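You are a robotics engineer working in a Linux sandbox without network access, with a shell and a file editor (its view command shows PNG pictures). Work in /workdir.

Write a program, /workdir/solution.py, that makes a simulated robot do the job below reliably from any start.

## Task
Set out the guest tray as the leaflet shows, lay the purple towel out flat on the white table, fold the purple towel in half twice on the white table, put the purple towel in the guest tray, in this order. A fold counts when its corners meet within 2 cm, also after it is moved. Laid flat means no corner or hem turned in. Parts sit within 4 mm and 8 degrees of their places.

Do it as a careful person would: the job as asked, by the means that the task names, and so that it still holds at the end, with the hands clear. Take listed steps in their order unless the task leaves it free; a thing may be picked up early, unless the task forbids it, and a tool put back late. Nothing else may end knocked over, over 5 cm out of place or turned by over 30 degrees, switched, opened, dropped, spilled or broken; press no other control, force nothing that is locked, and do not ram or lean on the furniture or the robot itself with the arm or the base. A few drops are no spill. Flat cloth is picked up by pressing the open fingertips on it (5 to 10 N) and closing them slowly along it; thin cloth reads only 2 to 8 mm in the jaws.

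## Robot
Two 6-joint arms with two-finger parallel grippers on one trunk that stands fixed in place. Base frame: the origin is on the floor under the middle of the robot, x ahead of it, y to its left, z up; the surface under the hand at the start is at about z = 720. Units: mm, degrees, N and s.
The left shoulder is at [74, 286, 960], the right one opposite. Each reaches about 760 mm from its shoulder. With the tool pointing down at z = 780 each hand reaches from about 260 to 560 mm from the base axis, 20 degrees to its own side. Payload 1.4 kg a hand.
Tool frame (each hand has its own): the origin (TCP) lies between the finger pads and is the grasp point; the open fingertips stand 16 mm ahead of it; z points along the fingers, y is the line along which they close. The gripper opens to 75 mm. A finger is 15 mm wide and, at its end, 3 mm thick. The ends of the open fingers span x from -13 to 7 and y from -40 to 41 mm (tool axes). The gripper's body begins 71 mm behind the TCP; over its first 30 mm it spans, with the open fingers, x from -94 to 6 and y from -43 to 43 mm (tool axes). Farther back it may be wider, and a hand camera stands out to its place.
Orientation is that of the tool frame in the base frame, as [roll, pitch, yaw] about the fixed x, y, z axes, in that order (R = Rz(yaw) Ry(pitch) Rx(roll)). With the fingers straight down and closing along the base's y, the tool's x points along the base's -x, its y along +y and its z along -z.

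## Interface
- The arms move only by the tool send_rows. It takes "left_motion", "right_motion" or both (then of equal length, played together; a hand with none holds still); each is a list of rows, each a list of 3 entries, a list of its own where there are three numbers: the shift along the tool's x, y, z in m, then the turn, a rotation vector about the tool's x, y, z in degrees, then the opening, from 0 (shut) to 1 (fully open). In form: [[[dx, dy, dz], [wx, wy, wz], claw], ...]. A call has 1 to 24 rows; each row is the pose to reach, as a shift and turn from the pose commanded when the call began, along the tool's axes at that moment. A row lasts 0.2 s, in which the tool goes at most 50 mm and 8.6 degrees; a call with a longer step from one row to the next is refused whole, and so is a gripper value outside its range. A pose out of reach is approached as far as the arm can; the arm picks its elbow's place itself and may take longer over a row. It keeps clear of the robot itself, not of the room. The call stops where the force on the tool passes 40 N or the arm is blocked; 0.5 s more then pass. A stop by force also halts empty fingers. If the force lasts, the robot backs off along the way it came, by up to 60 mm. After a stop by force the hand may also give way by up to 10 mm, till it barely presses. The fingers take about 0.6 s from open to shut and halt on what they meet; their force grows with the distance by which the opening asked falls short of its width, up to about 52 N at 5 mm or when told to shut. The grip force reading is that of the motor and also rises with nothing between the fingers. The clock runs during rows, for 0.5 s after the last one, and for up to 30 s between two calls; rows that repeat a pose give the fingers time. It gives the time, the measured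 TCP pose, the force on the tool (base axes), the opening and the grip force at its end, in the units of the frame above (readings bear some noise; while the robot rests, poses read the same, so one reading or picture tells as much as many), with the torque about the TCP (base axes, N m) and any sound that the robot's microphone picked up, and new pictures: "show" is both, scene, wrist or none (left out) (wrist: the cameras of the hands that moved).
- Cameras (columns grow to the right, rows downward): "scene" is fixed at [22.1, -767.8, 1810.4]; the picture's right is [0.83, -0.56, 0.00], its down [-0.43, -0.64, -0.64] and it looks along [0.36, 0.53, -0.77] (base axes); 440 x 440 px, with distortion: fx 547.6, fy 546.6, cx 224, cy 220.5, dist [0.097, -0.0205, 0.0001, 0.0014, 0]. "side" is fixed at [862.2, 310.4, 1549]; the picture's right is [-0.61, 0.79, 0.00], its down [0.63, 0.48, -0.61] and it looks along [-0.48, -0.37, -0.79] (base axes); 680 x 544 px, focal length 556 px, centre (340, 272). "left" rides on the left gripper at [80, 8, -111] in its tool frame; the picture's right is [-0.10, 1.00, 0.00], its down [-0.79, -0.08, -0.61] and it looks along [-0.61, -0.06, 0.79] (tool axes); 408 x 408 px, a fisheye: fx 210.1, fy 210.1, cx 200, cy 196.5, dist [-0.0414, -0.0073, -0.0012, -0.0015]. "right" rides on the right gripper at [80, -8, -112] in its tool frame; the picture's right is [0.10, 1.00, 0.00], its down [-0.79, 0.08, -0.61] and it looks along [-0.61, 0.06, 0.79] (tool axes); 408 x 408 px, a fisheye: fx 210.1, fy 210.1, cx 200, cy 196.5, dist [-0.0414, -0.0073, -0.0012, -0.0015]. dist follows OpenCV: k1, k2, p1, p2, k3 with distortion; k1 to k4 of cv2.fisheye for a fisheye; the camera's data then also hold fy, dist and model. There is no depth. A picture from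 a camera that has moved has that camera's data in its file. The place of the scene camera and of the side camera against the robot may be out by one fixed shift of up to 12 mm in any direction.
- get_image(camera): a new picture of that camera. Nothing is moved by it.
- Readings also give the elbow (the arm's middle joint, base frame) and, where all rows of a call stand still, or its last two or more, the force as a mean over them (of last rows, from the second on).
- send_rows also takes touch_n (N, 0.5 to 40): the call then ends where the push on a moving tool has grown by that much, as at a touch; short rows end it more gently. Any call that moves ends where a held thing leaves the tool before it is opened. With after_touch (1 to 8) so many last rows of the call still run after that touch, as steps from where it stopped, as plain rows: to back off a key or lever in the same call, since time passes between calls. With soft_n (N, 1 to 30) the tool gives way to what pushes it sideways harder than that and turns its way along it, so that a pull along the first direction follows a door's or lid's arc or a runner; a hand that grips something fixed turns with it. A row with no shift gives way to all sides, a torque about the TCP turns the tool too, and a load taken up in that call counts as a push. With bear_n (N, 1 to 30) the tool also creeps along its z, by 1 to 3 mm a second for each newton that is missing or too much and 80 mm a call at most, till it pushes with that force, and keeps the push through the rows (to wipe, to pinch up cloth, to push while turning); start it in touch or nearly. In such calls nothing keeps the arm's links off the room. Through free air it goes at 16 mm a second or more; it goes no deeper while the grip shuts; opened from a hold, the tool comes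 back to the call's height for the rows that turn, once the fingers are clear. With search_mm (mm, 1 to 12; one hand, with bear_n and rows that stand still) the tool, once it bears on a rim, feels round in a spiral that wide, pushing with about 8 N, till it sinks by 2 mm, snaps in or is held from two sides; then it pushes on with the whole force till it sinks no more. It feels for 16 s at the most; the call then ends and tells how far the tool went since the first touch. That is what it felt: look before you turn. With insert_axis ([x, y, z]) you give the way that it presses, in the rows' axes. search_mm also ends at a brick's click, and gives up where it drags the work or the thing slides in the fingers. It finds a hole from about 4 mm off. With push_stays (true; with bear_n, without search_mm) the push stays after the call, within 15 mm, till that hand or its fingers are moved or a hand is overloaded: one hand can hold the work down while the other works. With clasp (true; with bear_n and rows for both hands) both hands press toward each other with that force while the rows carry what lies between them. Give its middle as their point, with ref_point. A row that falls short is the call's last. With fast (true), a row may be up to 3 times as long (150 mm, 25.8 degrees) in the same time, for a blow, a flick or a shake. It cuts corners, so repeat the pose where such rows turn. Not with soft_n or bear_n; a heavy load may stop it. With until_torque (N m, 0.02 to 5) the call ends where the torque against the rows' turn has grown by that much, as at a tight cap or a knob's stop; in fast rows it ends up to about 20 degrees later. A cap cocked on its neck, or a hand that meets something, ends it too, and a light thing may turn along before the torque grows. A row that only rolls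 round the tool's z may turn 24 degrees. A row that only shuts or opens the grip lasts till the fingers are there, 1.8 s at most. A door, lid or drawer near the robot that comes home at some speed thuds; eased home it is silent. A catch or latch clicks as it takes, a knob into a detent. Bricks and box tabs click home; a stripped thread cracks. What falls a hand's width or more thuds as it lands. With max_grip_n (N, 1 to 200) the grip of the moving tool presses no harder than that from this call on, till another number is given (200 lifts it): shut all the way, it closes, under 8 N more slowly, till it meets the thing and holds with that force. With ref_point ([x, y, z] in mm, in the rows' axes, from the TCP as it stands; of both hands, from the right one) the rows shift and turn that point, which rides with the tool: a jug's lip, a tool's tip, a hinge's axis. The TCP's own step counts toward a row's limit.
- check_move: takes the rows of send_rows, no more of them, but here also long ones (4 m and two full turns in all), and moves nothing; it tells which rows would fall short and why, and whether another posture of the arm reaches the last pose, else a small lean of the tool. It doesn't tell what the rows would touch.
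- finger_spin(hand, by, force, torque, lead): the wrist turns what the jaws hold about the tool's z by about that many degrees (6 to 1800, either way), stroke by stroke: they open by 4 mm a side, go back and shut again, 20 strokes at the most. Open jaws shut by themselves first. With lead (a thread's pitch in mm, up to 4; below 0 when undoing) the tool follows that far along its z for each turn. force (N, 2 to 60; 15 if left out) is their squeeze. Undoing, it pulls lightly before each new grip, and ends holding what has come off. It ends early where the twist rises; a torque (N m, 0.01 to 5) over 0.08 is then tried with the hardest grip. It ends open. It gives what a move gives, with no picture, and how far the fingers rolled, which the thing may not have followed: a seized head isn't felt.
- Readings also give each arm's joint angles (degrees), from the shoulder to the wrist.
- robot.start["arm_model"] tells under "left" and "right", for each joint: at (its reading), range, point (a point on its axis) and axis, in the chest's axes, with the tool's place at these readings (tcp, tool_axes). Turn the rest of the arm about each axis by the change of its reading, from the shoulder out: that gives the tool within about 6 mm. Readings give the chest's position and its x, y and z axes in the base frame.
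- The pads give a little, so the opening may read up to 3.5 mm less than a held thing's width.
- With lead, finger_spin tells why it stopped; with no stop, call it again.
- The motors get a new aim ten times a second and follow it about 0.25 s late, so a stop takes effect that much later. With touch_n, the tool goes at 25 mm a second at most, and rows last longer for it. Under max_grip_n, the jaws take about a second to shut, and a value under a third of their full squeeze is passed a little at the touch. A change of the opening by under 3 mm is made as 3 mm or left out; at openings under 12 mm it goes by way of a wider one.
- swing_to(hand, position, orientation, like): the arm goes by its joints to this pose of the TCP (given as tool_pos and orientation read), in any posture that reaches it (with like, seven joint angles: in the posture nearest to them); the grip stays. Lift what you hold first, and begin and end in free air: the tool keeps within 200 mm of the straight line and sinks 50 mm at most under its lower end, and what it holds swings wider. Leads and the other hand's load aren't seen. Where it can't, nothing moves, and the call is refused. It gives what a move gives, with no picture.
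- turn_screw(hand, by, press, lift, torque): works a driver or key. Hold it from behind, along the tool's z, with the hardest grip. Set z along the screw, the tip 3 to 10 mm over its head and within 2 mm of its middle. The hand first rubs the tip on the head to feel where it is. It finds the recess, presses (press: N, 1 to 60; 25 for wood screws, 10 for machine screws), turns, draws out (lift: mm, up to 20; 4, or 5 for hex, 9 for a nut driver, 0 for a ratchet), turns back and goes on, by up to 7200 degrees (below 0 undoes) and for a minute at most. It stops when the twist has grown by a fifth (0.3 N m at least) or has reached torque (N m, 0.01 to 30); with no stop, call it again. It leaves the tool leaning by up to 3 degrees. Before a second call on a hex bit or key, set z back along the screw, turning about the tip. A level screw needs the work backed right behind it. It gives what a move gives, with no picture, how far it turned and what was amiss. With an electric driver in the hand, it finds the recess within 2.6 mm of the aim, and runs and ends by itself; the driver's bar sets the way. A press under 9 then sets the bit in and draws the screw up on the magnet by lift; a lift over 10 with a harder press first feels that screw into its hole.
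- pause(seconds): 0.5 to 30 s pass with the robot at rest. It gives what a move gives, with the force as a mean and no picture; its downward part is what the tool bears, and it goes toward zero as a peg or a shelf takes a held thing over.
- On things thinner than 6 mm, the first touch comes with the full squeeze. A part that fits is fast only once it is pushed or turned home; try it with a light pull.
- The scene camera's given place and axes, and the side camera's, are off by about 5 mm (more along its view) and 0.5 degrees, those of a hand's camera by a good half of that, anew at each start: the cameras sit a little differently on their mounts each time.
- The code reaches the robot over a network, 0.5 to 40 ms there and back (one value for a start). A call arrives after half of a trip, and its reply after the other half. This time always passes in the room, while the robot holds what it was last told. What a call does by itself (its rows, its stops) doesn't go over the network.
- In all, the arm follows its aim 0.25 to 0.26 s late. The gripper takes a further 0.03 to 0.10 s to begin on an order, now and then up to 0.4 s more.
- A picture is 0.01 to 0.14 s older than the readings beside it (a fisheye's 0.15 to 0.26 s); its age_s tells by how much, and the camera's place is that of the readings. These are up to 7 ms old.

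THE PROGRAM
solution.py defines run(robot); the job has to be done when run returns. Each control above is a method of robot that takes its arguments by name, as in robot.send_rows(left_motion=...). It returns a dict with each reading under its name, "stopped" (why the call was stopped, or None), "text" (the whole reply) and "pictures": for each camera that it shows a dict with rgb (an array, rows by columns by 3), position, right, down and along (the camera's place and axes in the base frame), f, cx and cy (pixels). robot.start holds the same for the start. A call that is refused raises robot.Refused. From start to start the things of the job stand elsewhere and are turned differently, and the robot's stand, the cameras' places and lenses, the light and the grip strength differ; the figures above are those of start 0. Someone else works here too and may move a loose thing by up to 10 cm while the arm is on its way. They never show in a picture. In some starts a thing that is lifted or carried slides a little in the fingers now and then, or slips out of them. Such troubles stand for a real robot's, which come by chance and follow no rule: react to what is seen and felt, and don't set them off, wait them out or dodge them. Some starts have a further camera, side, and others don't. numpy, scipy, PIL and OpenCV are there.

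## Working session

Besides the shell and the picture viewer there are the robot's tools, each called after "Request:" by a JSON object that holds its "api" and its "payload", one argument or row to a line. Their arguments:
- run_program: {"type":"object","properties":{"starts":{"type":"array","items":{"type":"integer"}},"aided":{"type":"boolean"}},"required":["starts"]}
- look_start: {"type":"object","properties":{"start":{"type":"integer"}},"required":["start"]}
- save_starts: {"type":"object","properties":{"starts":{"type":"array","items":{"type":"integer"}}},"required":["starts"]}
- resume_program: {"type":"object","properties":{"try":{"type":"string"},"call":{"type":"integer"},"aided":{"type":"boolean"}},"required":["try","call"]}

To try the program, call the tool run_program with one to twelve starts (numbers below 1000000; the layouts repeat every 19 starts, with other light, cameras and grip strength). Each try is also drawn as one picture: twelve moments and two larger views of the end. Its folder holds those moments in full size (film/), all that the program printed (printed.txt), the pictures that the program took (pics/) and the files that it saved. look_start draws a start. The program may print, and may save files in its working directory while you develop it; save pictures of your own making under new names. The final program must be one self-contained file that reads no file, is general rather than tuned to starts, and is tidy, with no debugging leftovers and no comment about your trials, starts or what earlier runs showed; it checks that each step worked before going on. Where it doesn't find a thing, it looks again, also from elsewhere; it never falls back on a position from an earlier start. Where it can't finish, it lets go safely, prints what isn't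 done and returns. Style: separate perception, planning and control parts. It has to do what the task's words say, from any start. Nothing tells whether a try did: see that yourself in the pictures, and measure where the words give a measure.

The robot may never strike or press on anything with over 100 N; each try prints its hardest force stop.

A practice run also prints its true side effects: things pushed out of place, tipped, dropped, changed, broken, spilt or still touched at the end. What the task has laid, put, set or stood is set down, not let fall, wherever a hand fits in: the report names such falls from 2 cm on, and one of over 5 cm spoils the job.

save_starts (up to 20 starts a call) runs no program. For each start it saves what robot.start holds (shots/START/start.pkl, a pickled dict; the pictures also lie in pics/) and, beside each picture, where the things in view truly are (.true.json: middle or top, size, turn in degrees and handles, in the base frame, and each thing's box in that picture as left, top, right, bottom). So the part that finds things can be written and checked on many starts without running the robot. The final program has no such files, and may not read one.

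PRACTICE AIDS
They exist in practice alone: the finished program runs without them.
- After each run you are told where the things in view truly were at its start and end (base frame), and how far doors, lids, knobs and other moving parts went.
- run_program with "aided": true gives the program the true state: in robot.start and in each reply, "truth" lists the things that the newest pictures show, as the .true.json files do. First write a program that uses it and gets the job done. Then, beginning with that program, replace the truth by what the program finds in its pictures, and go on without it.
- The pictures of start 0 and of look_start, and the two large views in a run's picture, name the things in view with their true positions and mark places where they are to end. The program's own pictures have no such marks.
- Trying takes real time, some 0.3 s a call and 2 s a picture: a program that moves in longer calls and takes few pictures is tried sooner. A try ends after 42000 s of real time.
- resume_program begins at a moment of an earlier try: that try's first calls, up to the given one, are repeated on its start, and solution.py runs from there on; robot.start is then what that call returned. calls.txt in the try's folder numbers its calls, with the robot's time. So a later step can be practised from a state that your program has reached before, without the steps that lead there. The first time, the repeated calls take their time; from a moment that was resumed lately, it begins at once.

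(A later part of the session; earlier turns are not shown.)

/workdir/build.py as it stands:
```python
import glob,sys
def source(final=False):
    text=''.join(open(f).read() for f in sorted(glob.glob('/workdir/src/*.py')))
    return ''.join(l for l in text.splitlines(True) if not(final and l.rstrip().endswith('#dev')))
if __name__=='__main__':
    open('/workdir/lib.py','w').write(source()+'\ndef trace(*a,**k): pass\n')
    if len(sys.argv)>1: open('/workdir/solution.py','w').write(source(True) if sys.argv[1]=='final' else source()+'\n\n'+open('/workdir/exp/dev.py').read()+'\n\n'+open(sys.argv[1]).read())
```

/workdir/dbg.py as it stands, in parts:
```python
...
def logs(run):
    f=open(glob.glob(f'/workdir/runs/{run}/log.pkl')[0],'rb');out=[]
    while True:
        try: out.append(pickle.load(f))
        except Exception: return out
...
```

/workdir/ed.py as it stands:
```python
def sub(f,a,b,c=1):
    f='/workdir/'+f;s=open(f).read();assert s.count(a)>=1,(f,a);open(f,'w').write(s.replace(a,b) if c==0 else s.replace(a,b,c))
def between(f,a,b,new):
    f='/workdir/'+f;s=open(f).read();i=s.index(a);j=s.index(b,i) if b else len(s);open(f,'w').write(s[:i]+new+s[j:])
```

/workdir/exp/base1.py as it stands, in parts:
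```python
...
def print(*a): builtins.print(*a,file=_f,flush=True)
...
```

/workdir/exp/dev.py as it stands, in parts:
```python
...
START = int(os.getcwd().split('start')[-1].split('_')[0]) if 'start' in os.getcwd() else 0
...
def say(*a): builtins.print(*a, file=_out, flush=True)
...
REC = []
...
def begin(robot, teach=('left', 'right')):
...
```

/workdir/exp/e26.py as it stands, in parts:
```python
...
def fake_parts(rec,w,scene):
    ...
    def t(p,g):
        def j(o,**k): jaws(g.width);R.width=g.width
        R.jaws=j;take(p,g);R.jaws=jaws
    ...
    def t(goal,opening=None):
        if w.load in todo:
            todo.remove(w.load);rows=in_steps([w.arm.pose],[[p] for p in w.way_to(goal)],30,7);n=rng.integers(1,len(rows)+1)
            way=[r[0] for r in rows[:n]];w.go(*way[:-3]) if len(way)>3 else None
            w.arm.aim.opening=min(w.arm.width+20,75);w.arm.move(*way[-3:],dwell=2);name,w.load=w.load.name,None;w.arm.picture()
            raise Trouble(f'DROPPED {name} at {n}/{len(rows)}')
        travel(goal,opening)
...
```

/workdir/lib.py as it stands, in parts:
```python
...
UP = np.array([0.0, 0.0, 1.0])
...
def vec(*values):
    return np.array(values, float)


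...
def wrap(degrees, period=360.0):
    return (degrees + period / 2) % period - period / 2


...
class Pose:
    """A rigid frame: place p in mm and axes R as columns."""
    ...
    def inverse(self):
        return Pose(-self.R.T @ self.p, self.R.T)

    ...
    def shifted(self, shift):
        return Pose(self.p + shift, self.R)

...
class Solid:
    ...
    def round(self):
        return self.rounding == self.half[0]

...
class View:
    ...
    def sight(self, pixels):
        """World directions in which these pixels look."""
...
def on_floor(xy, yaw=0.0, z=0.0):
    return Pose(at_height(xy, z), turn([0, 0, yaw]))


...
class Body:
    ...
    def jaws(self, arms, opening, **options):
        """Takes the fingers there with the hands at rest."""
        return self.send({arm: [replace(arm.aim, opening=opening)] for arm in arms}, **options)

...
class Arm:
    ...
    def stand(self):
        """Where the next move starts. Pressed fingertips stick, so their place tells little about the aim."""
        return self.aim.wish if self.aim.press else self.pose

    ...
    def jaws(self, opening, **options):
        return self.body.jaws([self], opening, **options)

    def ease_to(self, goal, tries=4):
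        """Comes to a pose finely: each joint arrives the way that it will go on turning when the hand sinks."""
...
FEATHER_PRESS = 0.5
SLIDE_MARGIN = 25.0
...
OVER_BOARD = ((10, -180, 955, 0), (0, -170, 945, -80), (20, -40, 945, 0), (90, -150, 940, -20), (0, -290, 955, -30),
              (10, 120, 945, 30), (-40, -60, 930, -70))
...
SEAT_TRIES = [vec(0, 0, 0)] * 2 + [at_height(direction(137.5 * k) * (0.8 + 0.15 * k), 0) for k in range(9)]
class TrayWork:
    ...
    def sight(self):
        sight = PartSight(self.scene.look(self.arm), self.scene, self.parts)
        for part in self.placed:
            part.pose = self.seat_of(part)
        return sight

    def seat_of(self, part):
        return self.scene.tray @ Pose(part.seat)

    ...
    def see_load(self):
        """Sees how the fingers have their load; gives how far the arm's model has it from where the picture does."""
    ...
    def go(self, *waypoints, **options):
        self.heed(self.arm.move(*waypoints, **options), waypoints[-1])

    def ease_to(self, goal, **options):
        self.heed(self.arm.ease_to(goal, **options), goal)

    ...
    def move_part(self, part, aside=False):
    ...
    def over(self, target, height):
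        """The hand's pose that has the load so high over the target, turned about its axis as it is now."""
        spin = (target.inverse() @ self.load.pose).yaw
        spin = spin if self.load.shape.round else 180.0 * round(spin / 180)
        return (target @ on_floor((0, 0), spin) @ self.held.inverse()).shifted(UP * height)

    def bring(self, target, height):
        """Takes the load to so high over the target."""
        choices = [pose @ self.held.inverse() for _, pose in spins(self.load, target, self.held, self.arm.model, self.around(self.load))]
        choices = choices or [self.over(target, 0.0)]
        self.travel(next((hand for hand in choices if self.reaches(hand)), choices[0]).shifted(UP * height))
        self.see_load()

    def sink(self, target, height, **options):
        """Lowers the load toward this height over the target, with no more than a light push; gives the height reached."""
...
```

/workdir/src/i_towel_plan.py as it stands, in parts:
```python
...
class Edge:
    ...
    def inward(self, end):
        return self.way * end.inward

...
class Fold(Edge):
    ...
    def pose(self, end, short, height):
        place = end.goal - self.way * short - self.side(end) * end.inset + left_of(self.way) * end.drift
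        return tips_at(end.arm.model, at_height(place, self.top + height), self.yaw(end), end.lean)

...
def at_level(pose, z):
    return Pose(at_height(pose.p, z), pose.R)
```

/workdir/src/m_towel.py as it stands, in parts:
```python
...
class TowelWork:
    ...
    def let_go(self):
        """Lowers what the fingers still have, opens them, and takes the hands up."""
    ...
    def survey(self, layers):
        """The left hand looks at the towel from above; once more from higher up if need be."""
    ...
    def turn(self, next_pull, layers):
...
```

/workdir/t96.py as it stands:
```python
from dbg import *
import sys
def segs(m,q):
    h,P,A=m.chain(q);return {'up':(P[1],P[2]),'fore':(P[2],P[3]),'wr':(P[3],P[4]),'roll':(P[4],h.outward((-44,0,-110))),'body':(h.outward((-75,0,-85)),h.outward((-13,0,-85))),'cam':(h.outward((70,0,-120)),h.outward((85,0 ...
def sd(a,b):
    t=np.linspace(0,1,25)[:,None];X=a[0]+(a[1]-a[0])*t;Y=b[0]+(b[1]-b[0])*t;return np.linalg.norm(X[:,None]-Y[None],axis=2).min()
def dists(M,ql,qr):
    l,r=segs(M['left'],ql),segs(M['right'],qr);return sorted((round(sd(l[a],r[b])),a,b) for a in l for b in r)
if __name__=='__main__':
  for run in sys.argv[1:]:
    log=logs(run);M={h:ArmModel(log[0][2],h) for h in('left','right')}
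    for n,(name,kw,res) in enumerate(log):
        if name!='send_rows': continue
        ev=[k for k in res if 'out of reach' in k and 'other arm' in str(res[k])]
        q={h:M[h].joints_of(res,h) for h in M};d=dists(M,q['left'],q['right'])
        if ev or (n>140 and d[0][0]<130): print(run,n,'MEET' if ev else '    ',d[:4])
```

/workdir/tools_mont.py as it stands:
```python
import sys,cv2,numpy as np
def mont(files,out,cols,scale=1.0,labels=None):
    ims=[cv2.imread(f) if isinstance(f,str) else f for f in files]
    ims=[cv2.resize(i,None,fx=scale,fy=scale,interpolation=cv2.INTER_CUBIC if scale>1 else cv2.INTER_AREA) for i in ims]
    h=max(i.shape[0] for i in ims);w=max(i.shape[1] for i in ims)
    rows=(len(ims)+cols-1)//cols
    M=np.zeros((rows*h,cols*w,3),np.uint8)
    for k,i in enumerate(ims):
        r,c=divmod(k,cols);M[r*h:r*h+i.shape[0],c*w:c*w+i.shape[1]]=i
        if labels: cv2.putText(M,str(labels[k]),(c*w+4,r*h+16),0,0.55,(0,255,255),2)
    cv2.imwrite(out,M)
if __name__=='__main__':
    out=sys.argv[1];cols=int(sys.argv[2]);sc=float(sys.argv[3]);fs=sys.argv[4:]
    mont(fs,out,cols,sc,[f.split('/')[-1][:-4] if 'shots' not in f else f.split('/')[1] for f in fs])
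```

```bash
cd /workdir && cat t86.py; for s in 0 10 14 3; do echo == $s; grep -a -n "seat soap dish\|check.*\|jiggled\|TROUBLE" runs/031_start$s/out.txt | grep -a -B4 "dish doesn't sit" | cut -c1-190 | head -24; done
```

```text
import re,sys,glob
for run in sys.argv[2:]:
  for d in sorted(glob.glob(f'runs/{run}_start*'),key=lambda d:int(d.split('start')[1])):
    name=None;o=[]
    for l in open(d+'/out.txt'):
        m=re.search(r' plan (.*) hand (\S+) (\S+)',l)
        if m: name=m[1].split()[-1]
        if name!=sys.argv[1]: continue
        m=re.search(r'hover \| err \S+ seat (\S+) tilt (\d+)',l)
        if m: o.append('H'+m[1])
        m=re.search(r' down (\S+)',l)
        if m: o.append(m[1])
        m=re.search(r' open \S+ \| err \S+ seat (\S+) tilt (\d+)',l)
        if m: o.append('=>'+m[1]+'t'+m[2]+' ;')
    print(d[5:],*o)
== 0
149:#221 t=338 w=1124 TROUBLE DROPPED soap dish at 6/11
176:#250 t=380 w=1247 jiggled 0.4 [-6,-3] [1,-1,5]
178:#255 t=389 w=1271 check 174 248 | err [3,0,-3] seat [-5,0,0] tilt 4
179:#255 t=389 w=1271   seat soap dish [-55,-9,26] 3.4 0
180:#255 t=389 w=1271 TROUBLE the soap dish doesn't sit in its place
207:#284 t=428 w=1395 jiggled -0.9 [-14,-3] [-3,-1,7]
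209:#289 t=435 w=1416 check 162 208 | err [1,-1,-1] seat [-1,0,0] tilt 0
210:#289 t=435 w=1416   seat soap dish [-10,-12,9] 4.5 0
211:#289 t=435 w=1416 TROUBLE the soap dish doesn't sit in its place
237:#316 t=473 w=1531 jiggled 1.1 [-1,-2] [1,0,2]
239:#321 t=481 w=1554 check 175 250 | err [2,0,-2] seat [-3,0,0] tilt 4
240:#321 t=481 w=1554   seat soap dish [-31,-1,26] 3.5 -1
241:#321 t=481 w=1554 TROUBLE the soap dish doesn't sit in its place
== 10
122:#160 t=242 w=895 check 96 150 | err [0,0,1] seat [0,0,0] tilt 0
138:#182 t=274 w=1040 jiggled 1.1 [-6,-4] [0,-1,5]
140:#187 t=281 w=1067 check 172 233 | err [1,0,-2] seat [-2,0,0] tilt 4
141:#187 t=281 w=1067   seat soap dish [-22,-3,30] 2.4 0
142:#187 t=281 w=1067 TROUBLE the soap dish doesn't sit in its place
169:#216 t=322 w=1193 jiggled -0.3 [-3,6] [-2,0,6]
171:#221 t=329 w=1211 check 162 205 | err [0,1,0] seat [1,-1,0] tilt 0
172:#221 t=329 w=1211   seat soap dish [1,-16,16] 4.4 1
173:#221 t=329 w=1211 TROUBLE the soap dish doesn't sit in its place
199:#249 t=368 w=1342 jiggled 0.7 [8,0] [-3,-1,4]
201:#254 t=376 w=1361 check 155 213 | err [0,0,-2] seat [2,0,0] tilt 4
202:#254 t=376 w=1361   seat soap dish [19,-6,34] 4.9 1
203:#254 t=376 w=1361 TROUBLE the soap dish doesn't sit in its place
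237:#291 t=424 w=1545 jiggled 0.3 [-4,4] [1,-1,4]
239:#296 t=431 w=1567 check 168 225 | err [2,0,-2] seat [-3,1,0] tilt 4
240:#296 t=431 w=1567   seat soap dish [-25,5,35] 2.5 1
241:#296 t=431 w=1567 TROUBLE the soap dish doesn't sit in its place
--
277:#334 t=485 w=1757 jiggled 1.5 [-3,9] [-2,0,8]
284:#342 t=496 w=1799 jiggled 1.1 [-10,-4] [-3,-1,12]
286:#347 t=504 w=1823 check 156 209 | err [-4,-1,-4] seat [5,1,5] tilt 0
287:#347 t=504 w=1823   seat soap dish [43,9,57] 1.8 0
288:#347 t=504 w=1823 TROUBLE the soap dish doesn't sit in its place
== 14
117:#146 t=233 w=873 check 109 155 | err [1,0,1] seat [-1,0,0] tilt 0
129:#166 t=262 w=999 jiggled 0.7 [3,6] [1,-1,4]
131:#171 t=270 w=1027 check 193 246 | err [2,0,-3] seat [-2,1,0] tilt 4
132:#171 t=270 w=1027   seat soap dish [-18,5,33] 2.8 0
133:#171 t=270 w=1027 TROUBLE the soap dish doesn't sit in its place
159:#198 t=308 w=1168 jiggled 0.9 [-15,3] [2,0,6]
161:#203 t=315 w=1188 check 188 266 | err [3,0,-2] seat [-4,-1,0] tilt 4
162:#203 t=315 w=1188   seat soap dish [-39,-8,27] 3.1 -1
163:#203 t=315 w=1188 TROUBLE the soap dish doesn't sit in its place
187:#230 t=351 w=1298 jiggled 0.3 [7,-2] [1,-1,5]
189:#235 t=358 w=1322 check 195 247 | err [2,0,-3] seat [-1,0,0] tilt 4
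190:#235 t=358 w=1322   seat soap dish [-4,-1,31] 2.9 0
191:#235 t=358 w=1322 TROUBLE the soap dish doesn't sit in its place
== 3
147:#198 t=296 w=1094 check 125 156 | err [0,-2,2] seat [0,2,0] tilt 0
159:#216 t=320 w=1176 jiggled 0.3 [1,1] [-2,-1,7]
161:#221 t=328 w=1196 check 171 216 | err [-1,-1,-1] seat [2,1,0] tilt 4
162:#221 t=328 w=1196   seat soap dish [11,2,33] 4.5 0
163:#221 t=328 w=1196 TROUBLE the soap dish doesn't sit in its place
188:#248 t=365 w=1315 jiggled 0.4 [-8,-6] [1,0,5]
190:#253 t=372 w=1336 check 148 232 | err [2,-1,-2] seat [-3,0,0] tilt 4
191:#253 t=372 w=1336   seat soap dish [-31,-5,47] 8.1 1
192:#253 t=372 w=1336 TROUBLE the soap dish doesn't sit in its place
```

```bash
cd /workdir && python t86.py dish 031; grep -a "jiggled" -A3 runs/031_start*/out.txt | grep -a "jiggled\|open\|seat soap" | sed -E 's/runs.031_start//; s/.out.txt.#[0-9]+ t=[0-9]+ w=[0-9]+//' | paste - - - | cut -c1-200; sed -n 160,180p runs/031_start0/out.txt | cut -c1-170
```

```text
031_start0 H[0,0,7] 0.4 =>[-5,0,0]t4 ; H[1,0,8] -1.0 =>[-1,0,0]t0 ; H[-1,1,6] 1.0 =>[-3,0,0]t4 ; H[-1,0,7] 4.9 H[0,0,6] -1.5 =>[0,-1,0]t0 ;
031_start1
031_start2 H[1,1,5] 4.7 H[1,0,9] -0.4 =>[-1,1,0]t0 ;
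031_start3 H[2,0,8] 0.2 =>[2,1,0]t4 ; H[0,0,8] 0.0 =>[-3,0,0]t4 ; H[1,-1,8] 0.5 =>[1,0,0]t0 ;
031_start4
031_start6 H[-1,0,8] -0.3 =>[-4,1,0]t4 ;
031_start8 H[-1,0,8] 0.1 =>[-2,1,0]t4 ; H[1,0,7] 4.8 H[1,0,7] -1.8 =>[0,1,0]t0 ;
031_start10 H[-1,0,7] 0.7 =>[-2,0,0]t4 ; H[0,-1,5] -0.1 =>[1,-1,0]t0 ; H[3,-1,6] 0.4 =>[2,0,0]t4 ; H[-4,2,6] 4.9 H[-1,1,6] 0.4 =>[-3,1,0]t4 ; H[1,1,7] 3.1 H[-1,0,5] 1.1 H[2,1,8] 2.0 =>[4,1,0]t7 ; H[-1,-1,7] -0.1 =>[-1,0,0]t0 ;
031_start12 H[-1,1,7] 4.5 H[-1,-1,8] -0.2 =>[-3,0,0]t4 ; H[1,0,8] -0.7 =>[0,0,0]t0 ;
031_start14 H[-2,0,7] -0.1 =>[-2,1,0]t4 ; H[-1,-1,7] 0.3 =>[-4,-1,0]t4 ; H[-1,0,8] -0.3 =>[-1,0,0]t4 ; H[1,-1,7] -1.0 =>[0,0,0]t0 ;
031_start15 H[2,-1,8] -0.2 =>[1,0,0]t0 ;
031_start18
0 jiggled 0.4 [-6,-3] [1,-1,5]	0 open 18.6 | err [3,0,-3] seat [-5,0,0] tilt 4	0   seat soap dish [-55,-9,26] 3.4 0
0 jiggled -0.9 [-14,-3] [-3,-1,7]	0 open 17.4 | err [1,-1,-1] seat [-1,0,0] tilt 0	0   seat soap dish [-10,-12,9] 4.5 0
0 jiggled 1.1 [-1,-2] [1,0,2]	0 open 18.6 | err [2,0,-2] seat [-3,0,0] tilt 4	0   seat soap dish [-31,-1,26] 3.5 -1
0 jiggled -1.4 [-9,-5] [-1,-2,4]	0 open 18.6 | err [0,1,-2] seat [0,-1,0] tilt 0	0   seat soap dish [-1,-13,1] 1.5 1
10 jiggled 1.1 [-6,-4] [0,-1,5]	10 open 18.7 | err [1,0,-1] seat [-2,0,0] tilt 4	10   seat soap dish [-22,-3,30] 2.4 0
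10 jiggled -0.3 [-3,6] [-2,0,6]	10 open 18.7 | err [0,1,0] seat [1,-1,0] tilt 0	10   seat soap dish [1,-16,16] 4.4 1
10 jiggled 0.7 [8,0] [-3,-1,4]	10 open 17.7 | err [0,0,-2] seat [2,0,0] tilt 4	10   seat soap dish [19,-6,34] 4.9 1
10 jiggled 0.3 [-4,4] [1,-1,4]	10 open 17.7 | err [2,0,-1] seat [-3,1,0] tilt 4	10   seat soap dish [-25,5,35] 2.5 1
10 jiggled 2.2 [-2,7] [-2,-2,12]	10 jiggled 1.5 [-3,9] [-2,0,8]	10 jiggled 1.1 [-10,-4] [-3,-1,12]
10 open 18.7 | err [-3,-1,-4] seat [4,1,0] tilt 7	10   seat soap dish [43,9,57] 1.8 0	10 jiggled 0.3 [6,-2] [0,0,5]
10 open 18.7 | err [1,-1,0] seat [-1,0,0] tilt 0	10   seat soap dish [-11,-2,-2] 1.4 0	12 jiggled 0.5 [-13,2] [2,-1,4]
12 open 18.6 | err [1,0,-1] seat [-3,0,0] tilt 4	12   seat soap dish [-26,-5,30] 2.8 0	12 jiggled -0.7 [-6,6] [-1,-2,7]
12 open 18.6 | err [1,1,-1] seat [0,0,0] tilt 0	12   seat soap dish [-5,0,10] 1.4 1	14 jiggled 0.7 [3,6] [1,-1,4]
14 open 17.7 | err [2,0,-2] seat [-2,1,0] tilt 4	14   seat soap dish [-18,5,33] 2.8 0	14 jiggled 0.9 [-15,3] [2,0,6]
14 open 17.7 | err [3,0,-2] seat [-4,-1,0] tilt 4	14   seat soap dish [-39,-8,27] 3.1 -1	14 jiggled 0.3 [7,-2] [1,-1,5]
14 open 18.7 | err [2,0,-3] seat [-1,0,0] tilt 4	14   seat soap dish [-4,-1,31] 2.9 0	14 jiggled -1.0 [-10,6] [-2,-2,6]
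14 open 17.3 | err [1,0,-2] seat [0,0,0] tilt 0	14   seat soap dish [-4,1,4] 1.2 1	15 jiggled -0.4 [-21,4] [-2,-1,6]
15 open 17.4 | err [-2,0,0] seat [1,0,0] tilt 0	15   seat soap dish [9,-1,0] 1.3 1	2 jiggled -0.3 [-14,7] [-1,-2,9]
2 open 17.5 | err [1,0,0] seat [-1,1,0] tilt 0	2   seat soap dish [-6,2,1] 0.5 0	3 jiggled 0.3 [1,1] [-2,-1,7]
3 open 18.6 | err [-1,-1,-1] seat [2,1,0] tilt 4	3   seat soap dish [11,2,33] 4.5 0	3 jiggled 0.4 [-8,-6] [1,0,5]
3 open 18.6 | err [2,-1,-1] seat [-3,0,0] tilt 4	3   seat soap dish [-31,-5,47] 8.1 1	3 jiggled 0.6 [-4,-1] [-2,-1,7]
3 open 17.4 | err [0,-1,1] seat [1,0,0] tilt 0	3   seat soap dish [1,-8,6] 1.2 1	6 jiggled 0.1 [-17,1] [1,-1,6]
6 open 17.8 | err [2,-1,-3] seat [-4,1,0] tilt 4	6   seat soap dish [-40,2,31] 3.3 0	8 jiggled 0.6 [-3,-1] [1,0,6]
8 open 17.7 | err [1,0,-1] seat [-2,1,0] tilt 4	8   seat soap dish [-20,0,52] 9.1 0	8 jiggled -1.6 [-10,2] [-1,0,4]
8 open 18.7 | err [0,0,-1] seat [0,1,0] tilt 0	8   seat soap dish [1,1,3] 1.0 1	
#227 t=349 w=1146   locate soap dish as_before 69 [352,-304,728]
#227 t=349 w=1146   locate jar as_before 36 [387,-404,728]
#228 t=349 w=1148 plan soap dish hand -88 0 26.0 to [341,-226,734] 0 0
#230 t=353 w=1154   lost jar 20 67
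#230 t=353 w=1154   watch soap dish [2,3,0] | err [0,0,0] seat [11,-77,-6] tilt 0
#232 t=355 w=1159   watch soap dish [-1,4,0] | err [0,0,0] seat [11,-77,-6] tilt 0
#237 t=362 w=1174 shut 3.5 [6,-3,9] | err [1,0,0] seat [10,-77,-6] tilt 0
#241 t=367 w=1189   load 113 144 [-8,-375,210] bias [2,0,3] | err [0,0,0] seat [0,-1,33] tilt 1
#242 t=369 w=1195   ease [-24,-1,-14,1,0,-2]
#243 t=369 w=1197   load 96 129 [-7,-375,210] bias [-7,5,-1] | err [1,-1,1] seat [-2,0,13] tilt 1
#244 t=370 w=1203   ease [29,0,-2,1,-2,2]
#245 t=372 w=1209   ease [-28,-4,-14,-2,5,2]
#246 t=373 w=1216   ease [25,-1,23,0,-3,-2]
#247 t=375 w=1222   ease [7,-4,4,1,-2,1]
#248 t=375 w=1223 hover | err [-1,-1,6] seat [0,0,7] tilt 1
#249 t=376 w=1229 down 0.4 [-8,-2] [0,-1,5]
#250 t=380 w=1247 jiggled 0.4 [-6,-3] [1,-1,5]
#251 t=382 w=1252 open 18.6 | err [3,0,-3] seat [-5,0,0] tilt 4
#255 t=389 w=1271 check 174 248 | err [3,0,-3] seat [-5,0,0] tilt 4
#255 t=389 w=1271   seat soap dish [-55,-9,26] 3.4 0
#255 t=389 w=1271 TROUBLE the soap dish doesn't sit in its place
```

```bash
cd /workdir && cat > t105.py <<'EOF'
from dbg import *
import sys,re
for run in sys.argv[1:]:
    s=open(f'runs/{run}/out.txt').read();log=logs(run)
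    for n in map(int,re.findall(r'#(\d+) t=\d+ w=\d+ jiggled',s)):
        o=[]
        for k in range(n-2,n+3):
            T={t['name']:t for t in log[k][2].get('truth',[])}
            if 'china soap dish' in T and 'bamboo guest tray' in T:
                d=T['china soap dish'];c=np.array(d['centre'])-np.array(T['bamboo guest tray']['centre'])
                o.append('%s(%.1f %.1f %.1f t%s y%s)'%(log[k][0][:4],c[0]+63.8,c[1]+114.2,d['centre'][2]-742,d['tilt'],d['yaw']))
        print(run[4:],n,*o)
print(T['china soap dish'])
EOF
python t105.py 031_start0 031_start10 031_start14 031_start3 031_start8
```

```text
Traceback (most recent call last):
  File "/workdir/t105.py", line 4, in <module>
    s=open(f'runs/{run}/out.txt').read();log=logs(run)
                                             ~~~~^^^^^
  File "/workdir/dbg.py", line 6, in logs
    f=open(glob.glob(f'/workdir/runs/{run}/log.pkl')[0],'rb');out=[]
           ~~~~~~~~~~~~~~~~~~~~~~~~~~~~~~~~~~~~~~~~~^^^
IndexError: list index out of range
```

```bash
cd /workdir && ls runs/031_start0 runs/030_start0 runs/041_start152| head -40; df -h . | tail -1; cat runs/031_start0/calls.txt | sed -n 245,256p | cut -c1-200
```

```text
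runs/030_start0:
calls.txt
film.png
log.pkl
out.txt
printed.txt
solution.py
tags.pkl

runs/031_start0:
calls.txt
film.png
out.txt
printed.txt
solution.py
tags.pkl

runs/041_start152:
calls.txt
film
film.png
log.pkl
out.txt
pics
printed.txt
solution.py
state135.pkl
/dev/vda        252G   14G   68G  17% /
245 371.9 s send_rows
246 373.4 s send_rows
247 374.9 s send_rows
248 375.0 s get_image
249 376.5 s send_rows
250 380.3 s send_rows
251 382.0 s send_rows
252 383.8 s send_rows
253 383.8 s get_image
254 388.6 s send_rows
255 388.7 s get_image
256 389.7 s send_rows
```

```bash
cd /workdir && for s in 4 18 1 6 15 12; do echo == $s; grep -a "FOUND\|TROUBLE\|plan \|CRASH\|left the tool" runs/031_start$s/out.txt | sed -E 's/ w=[0-9]+//' | cut -c1-150 | awk '!/plan .* to \[.*\] 0 0$/' | uniq -f2 | head -22; done
```

```text
== 4
#28 t=47 TROUBLE DROPPED shampoo bottle at 11/14
#34 t=58 FOUND shampoo bottle [374.0, -270.0, 757.0] tilt 107 (array([ 0.3,  0.6, -1.2]), 109)
#36 t=58 plan shampoo bottle hand -3 19 46.0 to [450,-568,736] 90 0
#122 t=199 TROUBLE DROPPED body wash bottle at 30/31
#128 t=210 FOUND body wash bottle [382.0, -49.0, 749.0] tilt 90 (array([  3.9,  16.6, -11. ]), 88)
#128 t=210 plan doubtful body wash bottle 0
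#128 t=210 TROUBLE the fingers have no room at the body wash bottle
#134 t=228 FOUND body wash bottle [382.0, -49.0, 749.0] tilt 90 (array([  3.6,  16.8, -11.5]), 88)
#134 t=228 plan doubtful body wash bottle 0
#134 t=228 TROUBLE the fingers have no room at the body wash bottle
#140 t=244 FOUND body wash bottle [382.0, -49.0, 749.0] tilt 90 (array([  3.9,  15. , -10.6]), 90)
#140 t=244 plan doubtful body wash bottle 0
#140 t=244 TROUBLE the fingers have no room at the body wash bottle
#146 t=261 FOUND body wash bottle [382.0, -49.0, 749.0] tilt 90 (array([  3.9,  15.1, -10.4]), 90)
#146 t=261 plan doubtful body wash bottle 0
#146 t=261 TROUBLE the fingers have no room at the body wash bottle
#152 t=278 FOUND body wash bottle [382.0, -49.0, 749.0] tilt 90 (array([  3.9,  15.4, -10.6]), 89)
#152 t=278 plan doubtful body wash bottle 0
#152 t=278 TROUBLE the fingers have no room at the body wash bottle
#158 t=294 FOUND body wash bottle [382.0, -49.0, 749.0] tilt 90 (array([  3.8,  16.4, -10.8]), 89)
#158 t=294 plan doubtful body wash bottle 0
#158 t=294 TROUBLE the fingers have no room at the body wash bottle
== 18
#29 t=51 TROUBLE DROPPED shampoo bottle at 17/19
#35 t=61 FOUND shampoo bottle [471.0, -132.0, 766.0] tilt 79 (array([ 1.8,  1.9, -1.9]), 79)
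#37 t=61 plan shampoo bottle hand 53 12 60.0 to [443,-413,736] 90 0
#59 t=107 plan shampoo bottle hand -132 30 46.0 to [451,-124,734] 0 1
#124 t=209 TROUBLE DROPPED body wash bottle at 14/34
#130 t=219 FOUND body wash bottle [535.0, -286.0, 736.0] tilt 90 (array([ 2.7, -0.5, -4.5]), 90)
#130 t=219 plan doubtful body wash bottle 0
#130 t=219 TROUBLE the fingers have no room at the body wash bottle
#136 t=242 FOUND body wash bottle [535.0, -286.0, 736.0] tilt 90 (array([ 3.2, -0.6, -5.2]), 90)
#136 t=242 plan doubtful body wash bottle 0
#136 t=242 TROUBLE the fingers have no room at the body wash bottle
#142 t=262 FOUND body wash bottle [535.0, -286.0, 736.0] tilt 90 (array([ 3.1, -1. , -5.3]), 91)
#142 t=262 plan doubtful body wash bottle 0
#142 t=262 TROUBLE the fingers have no room at the body wash bottle
#148 t=284 FOUND body wash bottle [535.0, -286.0, 736.0] tilt 90 (array([ 3.1, -0.5, -5.1]), 90)
#148 t=284 plan doubtful body wash bottle 0
#148 t=284 TROUBLE the fingers have no room at the body wash bottle
#154 t=305 FOUND body wash bottle [535.0, -286.0, 736.0] tilt 90 (array([ 3.4, -0.1, -5.4]), 90)
#154 t=305 plan doubtful body wash bottle 0
#154 t=305 TROUBLE the fingers have no room at the body wash bottle
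#160 t=326 FOUND body wash bottle [535.0, -286.0, 736.0] tilt 90 (array([ 3.3, -0.2, -4.7]), 89)
#160 t=326 plan doubtful body wash bottle 0
== 1
#55 t=87 TROUBLE DROPPED conditioner bottle at 6/12
   #73 t=122.6 stopped in row 5 (right hand): the held thing left the tool; the commanded pose is now the 
#73 t=123 TROUBLE the conditioner bottle has slipped out of the fingers
#79 t=134 FOUND conditioner bottle [428.0, -297.0, 755.0] tilt 73 (array([ 0.7,  0.4, -1. ]), 73)
#81 t=134 plan conditioner bottle hand -65 7 38.0 to [452,-515,736] 90 0
#190 t=290 TROUBLE the conditioner bottle doesn't go into its place
#273 t=448 TROUBLE DROPPED lotion bottle at 17/33
#279 t=459 FOUND lotion bottle [355.0, -201.0, 749.0] tilt 90 (array([-0.6, -1.9,  0.4]), 93)
#281 t=459 plan lotion bottle hand -93 3 46.0 to [452,-515,736] 90 0
#298 t=488 plan lotion bottle hand -29 0 60.0 to [496,-399,744] 90 0
#359 t=575 TROUBLE DROPPED soap dish at 9/11
#365 t=586 FOUND soap dish [306.0, -274.0, 753.0] tilt 46 (array([-0.2, -4.2,  1.9]), 135)
#365 t=586 plan doubtful soap dish 0
#385 t=623 TROUBLE the fingers have no room at the soap dish
#391 t=636 FOUND soap dish [306.0, -274.0, 753.0] tilt 46 (array([-0.9, -4.6,  3.2]), 134)
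#391 t=636 plan doubtful soap dish 0
#391 t=636 TROUBLE the fingers have no room at the soap dish
#397 t=648 FOUND soap dish [306.0, -274.0, 753.0] tilt 46 (array([-1.3, -4.4,  2.6]), 135)
#397 t=648 plan doubtful soap dish 0
#397 t=648 TROUBLE the fingers have no room at the soap dish
CRASH line 2347, in run line 2410, in experiment line 2387, in parts_experiment line 1780, in set_out soap, jar, lid 
== 6
#27 t=46 TROUBLE DROPPED shampoo bottle at 15/33
#33 t=57 FOUND shampoo bottle [481.0, -333.0, 744.0] tilt 90 (array([ 1.1, -0.8, -2.4]), 95)
#33 t=57 plan doubtful shampoo bottle 0
#72 t=134 plan shampoo bottle hand 16 10 38.0 to [404,-585,736] 90 0
#190 t=162 plan shampoo bottle hand 75 1 60.0 to [441,-421,744] 90 82
   #279 t=319.0 stopped in row 5 (right hand): the held thing left the tool; the commanded pose is now the 
#279 t=319 TROUBLE the body wash bottle has slipped out of the fingers
#285 t=329 FOUND body wash bottle [423.0, -411.0, 744.0] tilt 90 (array([ 0.5, -0.8, -1.2]), 89)
#366 t=447 TROUBLE the soap dish doesn't sit in its place
#372 t=456 FOUND soap dish [287.0, -275.0, 745.0] tilt 4 (array([ 0.4, -1.9,  2.8]), 3)
   #385 t=472.4 stopped in row 4 (right hand): the held thing left the tool; the commanded pose is now the 
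#385 t=472 TROUBLE the soap dish has slipped out of the fingers
#391 t=483 FOUND soap dish [315.0, -277.0, 747.0] tilt 0 (array([ 0.8,  0.9, -5. ]), 0)
#399 t=494 TROUBLE the fingers met something at the soap dish
#405 t=506 FOUND soap dish [314.0, -277.0, 747.0] tilt 0 (array([ 1. ,  0.8, -5. ]), 0)
#406 t=506 plan soap dish hand -94 0 16.0 to [291,-276,734] 0 1
#410 t=513 TROUBLE the soap dish isn't where it was
#416 t=526 FOUND soap dish [314.0, -277.0, 747.0] tilt 0 (array([ 0.8,  0.9, -5. ]), 0)
#417 t=526 plan soap dish hand -94 16 16.0 to [455,-419,728] 0 5
#421 t=532 TROUBLE the soap dish isn't where it was
#427 t=545 FOUND soap dish [314.0, -277.0, 747.0] tilt 0 (array([ 1.1,  0.8, -5. ]), 0)
#428 t=545 plan soap dish hand 86 24 16.0 to [455,-419,728] 0 7
== 15
#57 t=93 TROUBLE DROPPED conditioner bottle at 21/22
#126 t=201 TROUBLE DROPPED lotion bottle at 17/24
#248 t=365 TROUBLE DROPPED lid at 9/12
#254 t=375 FOUND lid [353.0, -386.0, 745.0] tilt 29 (array([ 0.6, -2. , -8. ]), 0)
#257 t=380 TROUBLE the lid isn't where it was
#263 t=391 FOUND lid [353.0, -386.0, 745.0] tilt 29 (array([ 0.6, -2.1, -8. ]), 0)
#264 t=391 plan lid hand -90 0 62.0 to [469,-326,784] 0 1
#266 t=395 TROUBLE the lid isn't where it was
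#272 t=407 FOUND lid [353.0, -386.0, 745.0] tilt 29 (array([ 0.6, -2.1, -8. ]), 0)
#273 t=407 plan lid hand -108 0 62.0 to [469,-326,784] 0 2
#277 t=414 TROUBLE the lid isn't where it was
#283 t=426 FOUND lid [353.0, -386.0, 745.0] tilt 29 (array([ 0.9, -2.4, -8. ]), 0)
#284 t=426 plan lid hand 86 16 62.0 to [469,-326,784] 0 9
#289 t=438 TROUBLE the lid isn't where it was
#295 t=451 FOUND lid [353.0, -386.0, 745.0] tilt 29 (array([ 0.8, -2. , -8. ]), 0)
#296 t=451 plan lid hand -81 16 62.0 to [469,-326,784] 0 12
#300 t=457 TROUBLE the lid isn't where it was
CRASH line 2347, in run line 2410, in experiment line 2387, in parts_experiment line 1780, in set_out <run_path>.Trouble: these aren't in their places
== 12
#27 t=48 TROUBLE DROPPED shampoo bottle at 16/25
#33 t=57 FOUND shampoo bottle [460.0, -380.0, 743.0] tilt 90 (array([ 0.4, -1.3, -1.2]), 94)
#33 t=57 FOUND lotion bottle [396.0, -420.0, 744.0] tilt 90 (array([-0.3, -0.7, -1.1]), 93)
#33 t=57 plan doubtful shampoo bottle 0
#49 t=91 TROUBLE DROPPED body wash bottle at 4/13
#55 t=102 FOUND shampoo bottle [460.0, -380.0, 743.0] tilt 90 (array([ 1.1, -1.5, -2.1]), 91)
#55 t=102 FOUND body wash bottle [421.0, -435.0, 756.0] tilt 71 (array([-0.1, -1.4, -1.5]), 71)
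#55 t=102 FOUND lotion bottle [385.0, -415.0, 743.0] tilt 90 (array([-1. , -0.4, -0.1]), 92)
#57 t=102 plan shampoo bottle hand -49 9 38.0 to [449,-520,736] 90 0
#76 t=134 plan shampoo bottle hand -144 30 38.0 to [451,-224,734] 0 2
#159 t=253 plan lotion bottle hand 67 2 46.0 to [450,-568,736] 90 0
#235 t=362 TROUBLE the soap dish doesn't sit in its place
#241 t=371 FOUND conditioner bottle [391.0, -201.0, 770.0] tilt 78 (array([0.4, 0.8, 0.4]), 77)
#241 t=371 FOUND soap dish [288.0, -276.0, 745.0] tilt 4 (array([ 0.4, -1.2,  3. ]), 5)
#332 t=500 TROUBLE DROPPED jar at 14/14
#338 t=512 FOUND jar [423.0, -268.0, 765.0] tilt 72 (array([0.2, 1.7, 1. ]), 67)
#340 t=512 plan jar hand -109 11 72.0 to [401,-451,752] 90 0
#393 t=592 TROUBLE the fingers met something at the lid
#400 t=603 plan lid hand 52 0 62.0 to [419,-276,784] 0 1
```

```bash
cd /workdir && cat > exp/e36.py <<'EOF'
def tr(tag,w):
    T=REC[0].truth;d=T['china soap dish'];t=T['bamboo guest tray'];c=np.array(d['centre'])-t['centre'];part=w.parts[4]
    b=(w.arm.pose@w.held).p-w.seat_of(part).p
    return '%s(%.0f %.0f %.0f t%s y%s|%.1f %.1f %.1f f%.0f,%.0f)'%(tag,c[0]+63.8,c[1]+114.2,d['centre'][2]-742,d['tilt'],round(wrap(d['yaw']-t['yaw']+90,180)),*b,w.arm.force[0],w.arm.force[2])
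class Trial(TrayWork):
    def check_seat(self,part): self.sight()
    def insert(self,part):
        rim=part.depth;arm=self.arm;V=self.variant;o=[]
        self.bring(self.seat_of(part), rim + SLIDE_MARGIN)
        self.ease_to(self.over(self.seat_of(part), max(rim + 5, 15)), tries=1)
        for shift in SEAT_TRIES[:4]:
            shift=shift+self.see_load();seat=self.seat_of(part).shifted(shift)
            sense=np.sign(seat.inward(arm.pose.p)[0]);back=seat.R[:,0]*sense;across=seat.R[:,1]
            if V[0]=='A':
                tilt,ahead,pull=V[1:4]
                heel=Pose(vec(37*sense,0,0));tilted=(seat@heel@Pose(R=turn([0,tilt*sense,0]))@heel.inverse()).shifted(-back*ahead)
                self.ease_to(self.over(tilted,rim+3));o.append(tr('H',self))
                h=self.sink(tilted,-3.0,stride=4);o.append(tr('D',self))
                if h<3:
                    g=self.over(tilted,-1.5).shifted(back*(ahead+pull));self.go(g,rows=4,dwell=1,press=FEATHER_PRESS);o.append(tr('P',self))
                    if V[4]:
                        self.go(self.over(seat,-1.5).shifted(back*(pull-1)),rows=3,dwell=1,press=FEATHER_PRESS);o.append(tr('L',self))
                    break
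            else:
                seat=seat.shifted(-back*V[1])
                self.ease_to(self.over(seat,rim+3));o.append(tr('H',self))
                h=self.sink(seat,rim-8,stride=4);o.append(tr('D',self))
                if h<3:
                    if V[0]=='C':
                        goal=self.over(seat,-3.0)
                        for tag,ss in(('Y',(4*across,-4*across,0*across)),('B',(4*back,)),('R',(back,))):
                            self.go(*[goal.shifted(s) for s in ss for _ in range(2)],stride=3,dwell=1,press=2*FEATHER_PRESS);o.append(tr(tag,self))
                    break
            self.go(self.over(seat, max(rim + 6, 15)), dwell=2, press=0)
        part.pose,self.load=arm.pose@self.held,None
        arm.jaws(arm.width+14.5);o.append(tr('O',self))
        if V[0]=='B':
            mid=self.over(self.seat_of(part),3.0);play=(arm.width-4)/2+V[2]
            self.go(mid,rows=2,press=0)
            for tag,s in(('F',-play),('N',play)): self.go(mid.shifted(back*s),rows=4,dwell=1);o.append(tr(tag,self))
            self.go(mid,rows=2)
        self.go(arm.stand.shifted(UP*48),stride=12,dwell=2,press=0);o.append(tr('E',self))
        say('TRIAL',V,*o,'tray',REC[0].truth['bamboo guest tray']['centre'])
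VARIANTS=[('A',5,3,2.5,0),('B',0.5,1),('A',5,3,2.5,1),('C',0.7),('A',8,4,1.5,0),('B',2.5,1)]
def experiment(robot):
    rec,body,scene,L,R=begin(robot)
    w=Trial(body,scene);dish=w.parts[4]
    if rec.fake: fake_parts(rec,w,scene)
    w.survey(OVER_BOARD)
    for k in range(6):
        w.variant=VARIANTS[(k+START)%6]
        try: w.move_part(dish)
        except Trouble as t:
            say('TROUBLE',t);w.let_go();w.survey(OVER_BOARD)
        w.failed=[]
EOF
sed -n '/^def fake_parts/,/w.take=t/p' exp/e26.py >> exp/e36.py; python build.py exp/e36.py && time python dry.py 0 2>&1 | grep -a "TRIAL\|CRASH\|TROU\|LIMIT" | cut -c1-250
```

```text
TRIAL ('A', 5, 3, 2.5, 0) H(34 -97 -6 t0 y-88|-2.9 -0.0 11.2 f0,-1) D(34 -97 -6 t0 y-88|-3.6 -0.0 -0.5 f0,-1) P(34 -97 -6 t0 y-88|6.1 -0.8 2.6 f0,-1) O(34 -97 -6 t0 y-88|6.1 -0.8 2.6 f0,-1) E(34 -97 -6 t0 y-88|8.9 -0.0 55.9 f0,-1) tray [405.0, -112.0
CRASH line 2570, in experiment line 2030, in move_part line 2556, in insert line 2063, in over AttributeError: 'NoneType' object has no attribute 'pose' 
real	0m10.232s
user	0m8.142s
sys	0m0.513s
```

```bash
cd /workdir && python - <<'EOF'
from ed import *
E='exp/e36.py'
sub(E,"        part.pose,self.load=arm.pose@self.held,None\n","""        mid=self.over(self.seat_of(part),3.0)
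        if V!=('C',0.7):
            self.go(at_level(arm.stand,arm.pose.p[2]+0.7),rows=2,dwell=1,press=0);o.append(tr('U',self))
        part.pose,self.load=arm.pose@self.held,None
""")
sub(E,"mid=self.over(self.seat_of(part),3.0);play","play")
sub(E,"[('A',5,3,2.5,0),('B',0.5,1),('A',5,3,2.5,1),('C',0.7),('A',8,4,1.5,0),('B',2.5,1)]","[('A',5,3,2.5,0),('B',1.5,1),('A',5,3,2.5,1),('C',0.7),('D',0),('C',0.6)]")
EOF
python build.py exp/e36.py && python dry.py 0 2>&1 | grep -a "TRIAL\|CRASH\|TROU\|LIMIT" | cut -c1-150
```

```text
TRIAL ('A', 5, 3, 2.5, 0) H(34 -97 -6 t0 y-88|-2.9 -0.0 11.2 f0,-1) D(34 -97 -6 t0 y-88|-3.6 -0.0 -0.5 f0,-1) P(34 -97 -6 t0 y-88|6.1 -0.8 2.6 f0,-1) 
TRIAL ('B', 1.5, 1) H(34 -97 -6 t0 y-88|1.5 -0.0 8.0 f0,-1) D(34 -97 -6 t0 y-88|0.8 -0.1 -3.6 f0,-1) U(34 -97 -6 t0 y-88|1.7 0.1 -2.4 f0,-1) O(34 -97 
TROUBLE the fingers have no room at the soap dish
TROUBLE the fingers have no room at the soap dish
TROUBLE the fingers have no room at the soap dish
TROUBLE the fingers have no room at the soap dish
```

```bash
cd /workdir && python - <<'EOF'
from ed import *
E='exp/e36.py'
sub(E,"    def check_seat(self,part): self.sight()\n","""    def check_seat(self,part):
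        self.sight();t=REC[0].truth['china soap dish']
        part.pose=self.seat_of(part) if REC[0].fake else on_floor(t['centre'],t['yaw']+90,t['centre'][2]-8)
""")
sub(E,"say('TRIAL',V,","say('TRIAL',V,'hand',sense*round(seat.R[0,0]),")
EOF
python build.py exp/e36.py && python dry.py 0 2>&1 | grep -a "TRIAL\|CRASH\|TROU\|LIMIT" | cut -c1-150
```

```text
TRIAL ('A', 5, 3, 2.5, 0) hand 1.0 H(34 -97 -6 t0 y-88|-2.9 -0.0 11.2 f0,-1) D(34 -97 -6 t0 y-88|-3.6 -0.0 -0.5 f0,-1) P(34 -97 -6 t0 y-88|6.1 -0.8 2.
TRIAL ('B', 1.5, 1) hand -1.0 H(34 -97 -6 t0 y-88|1.5 -0.0 8.0 f0,-1) D(34 -97 -6 t0 y-88|0.8 -0.1 -3.6 f0,-1) U(34 -97 -6 t0 y-88|1.7 0.1 -2.4 f0,-1)
TRIAL ('A', 5, 3, 2.5, 1) hand -1.0 H(34 -97 -6 t0 y-88|2.9 -0.0 11.2 f0,-1) D(34 -97 -6 t0 y-88|2.0 -0.1 -0.5 f0,-1) P(34 -97 -6 t0 y-88|-0.4 1.5 5.0
TRIAL ('C', 0.7) hand -1.0 H(34 -97 -6 t0 y-88|0.7 -0.0 8.0 f0,-1) D(34 -97 -6 t0 y-88|-0.0 -0.1 -3.6 f0,-1) Y(34 -97 -6 t0 y-88|3.9 2.1 -1.8 f0,-1) B
TRIAL ('D', 0) hand -1.0 H(34 -97 -6 t0 y-88|-0.0 -0.0 8.0 f0,-1) D(34 -97 -6 t0 y-88|-0.7 -0.1 -3.6 f0,-1) U(34 -97 -6 t0 y-88|0.3 0.1 -2.4 f0,-1) O(
TRIAL ('C', 0.6) hand -1.0 H(34 -97 -6 t0 y-88|0.6 -0.0 8.0 f0,-1) D(34 -97 -6 t0 y-88|-0.1 -0.1 -3.6 f0,-1) Y(34 -97 -6 t0 y-88|3.8 2.1 -1.8 f0,-1) B
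```

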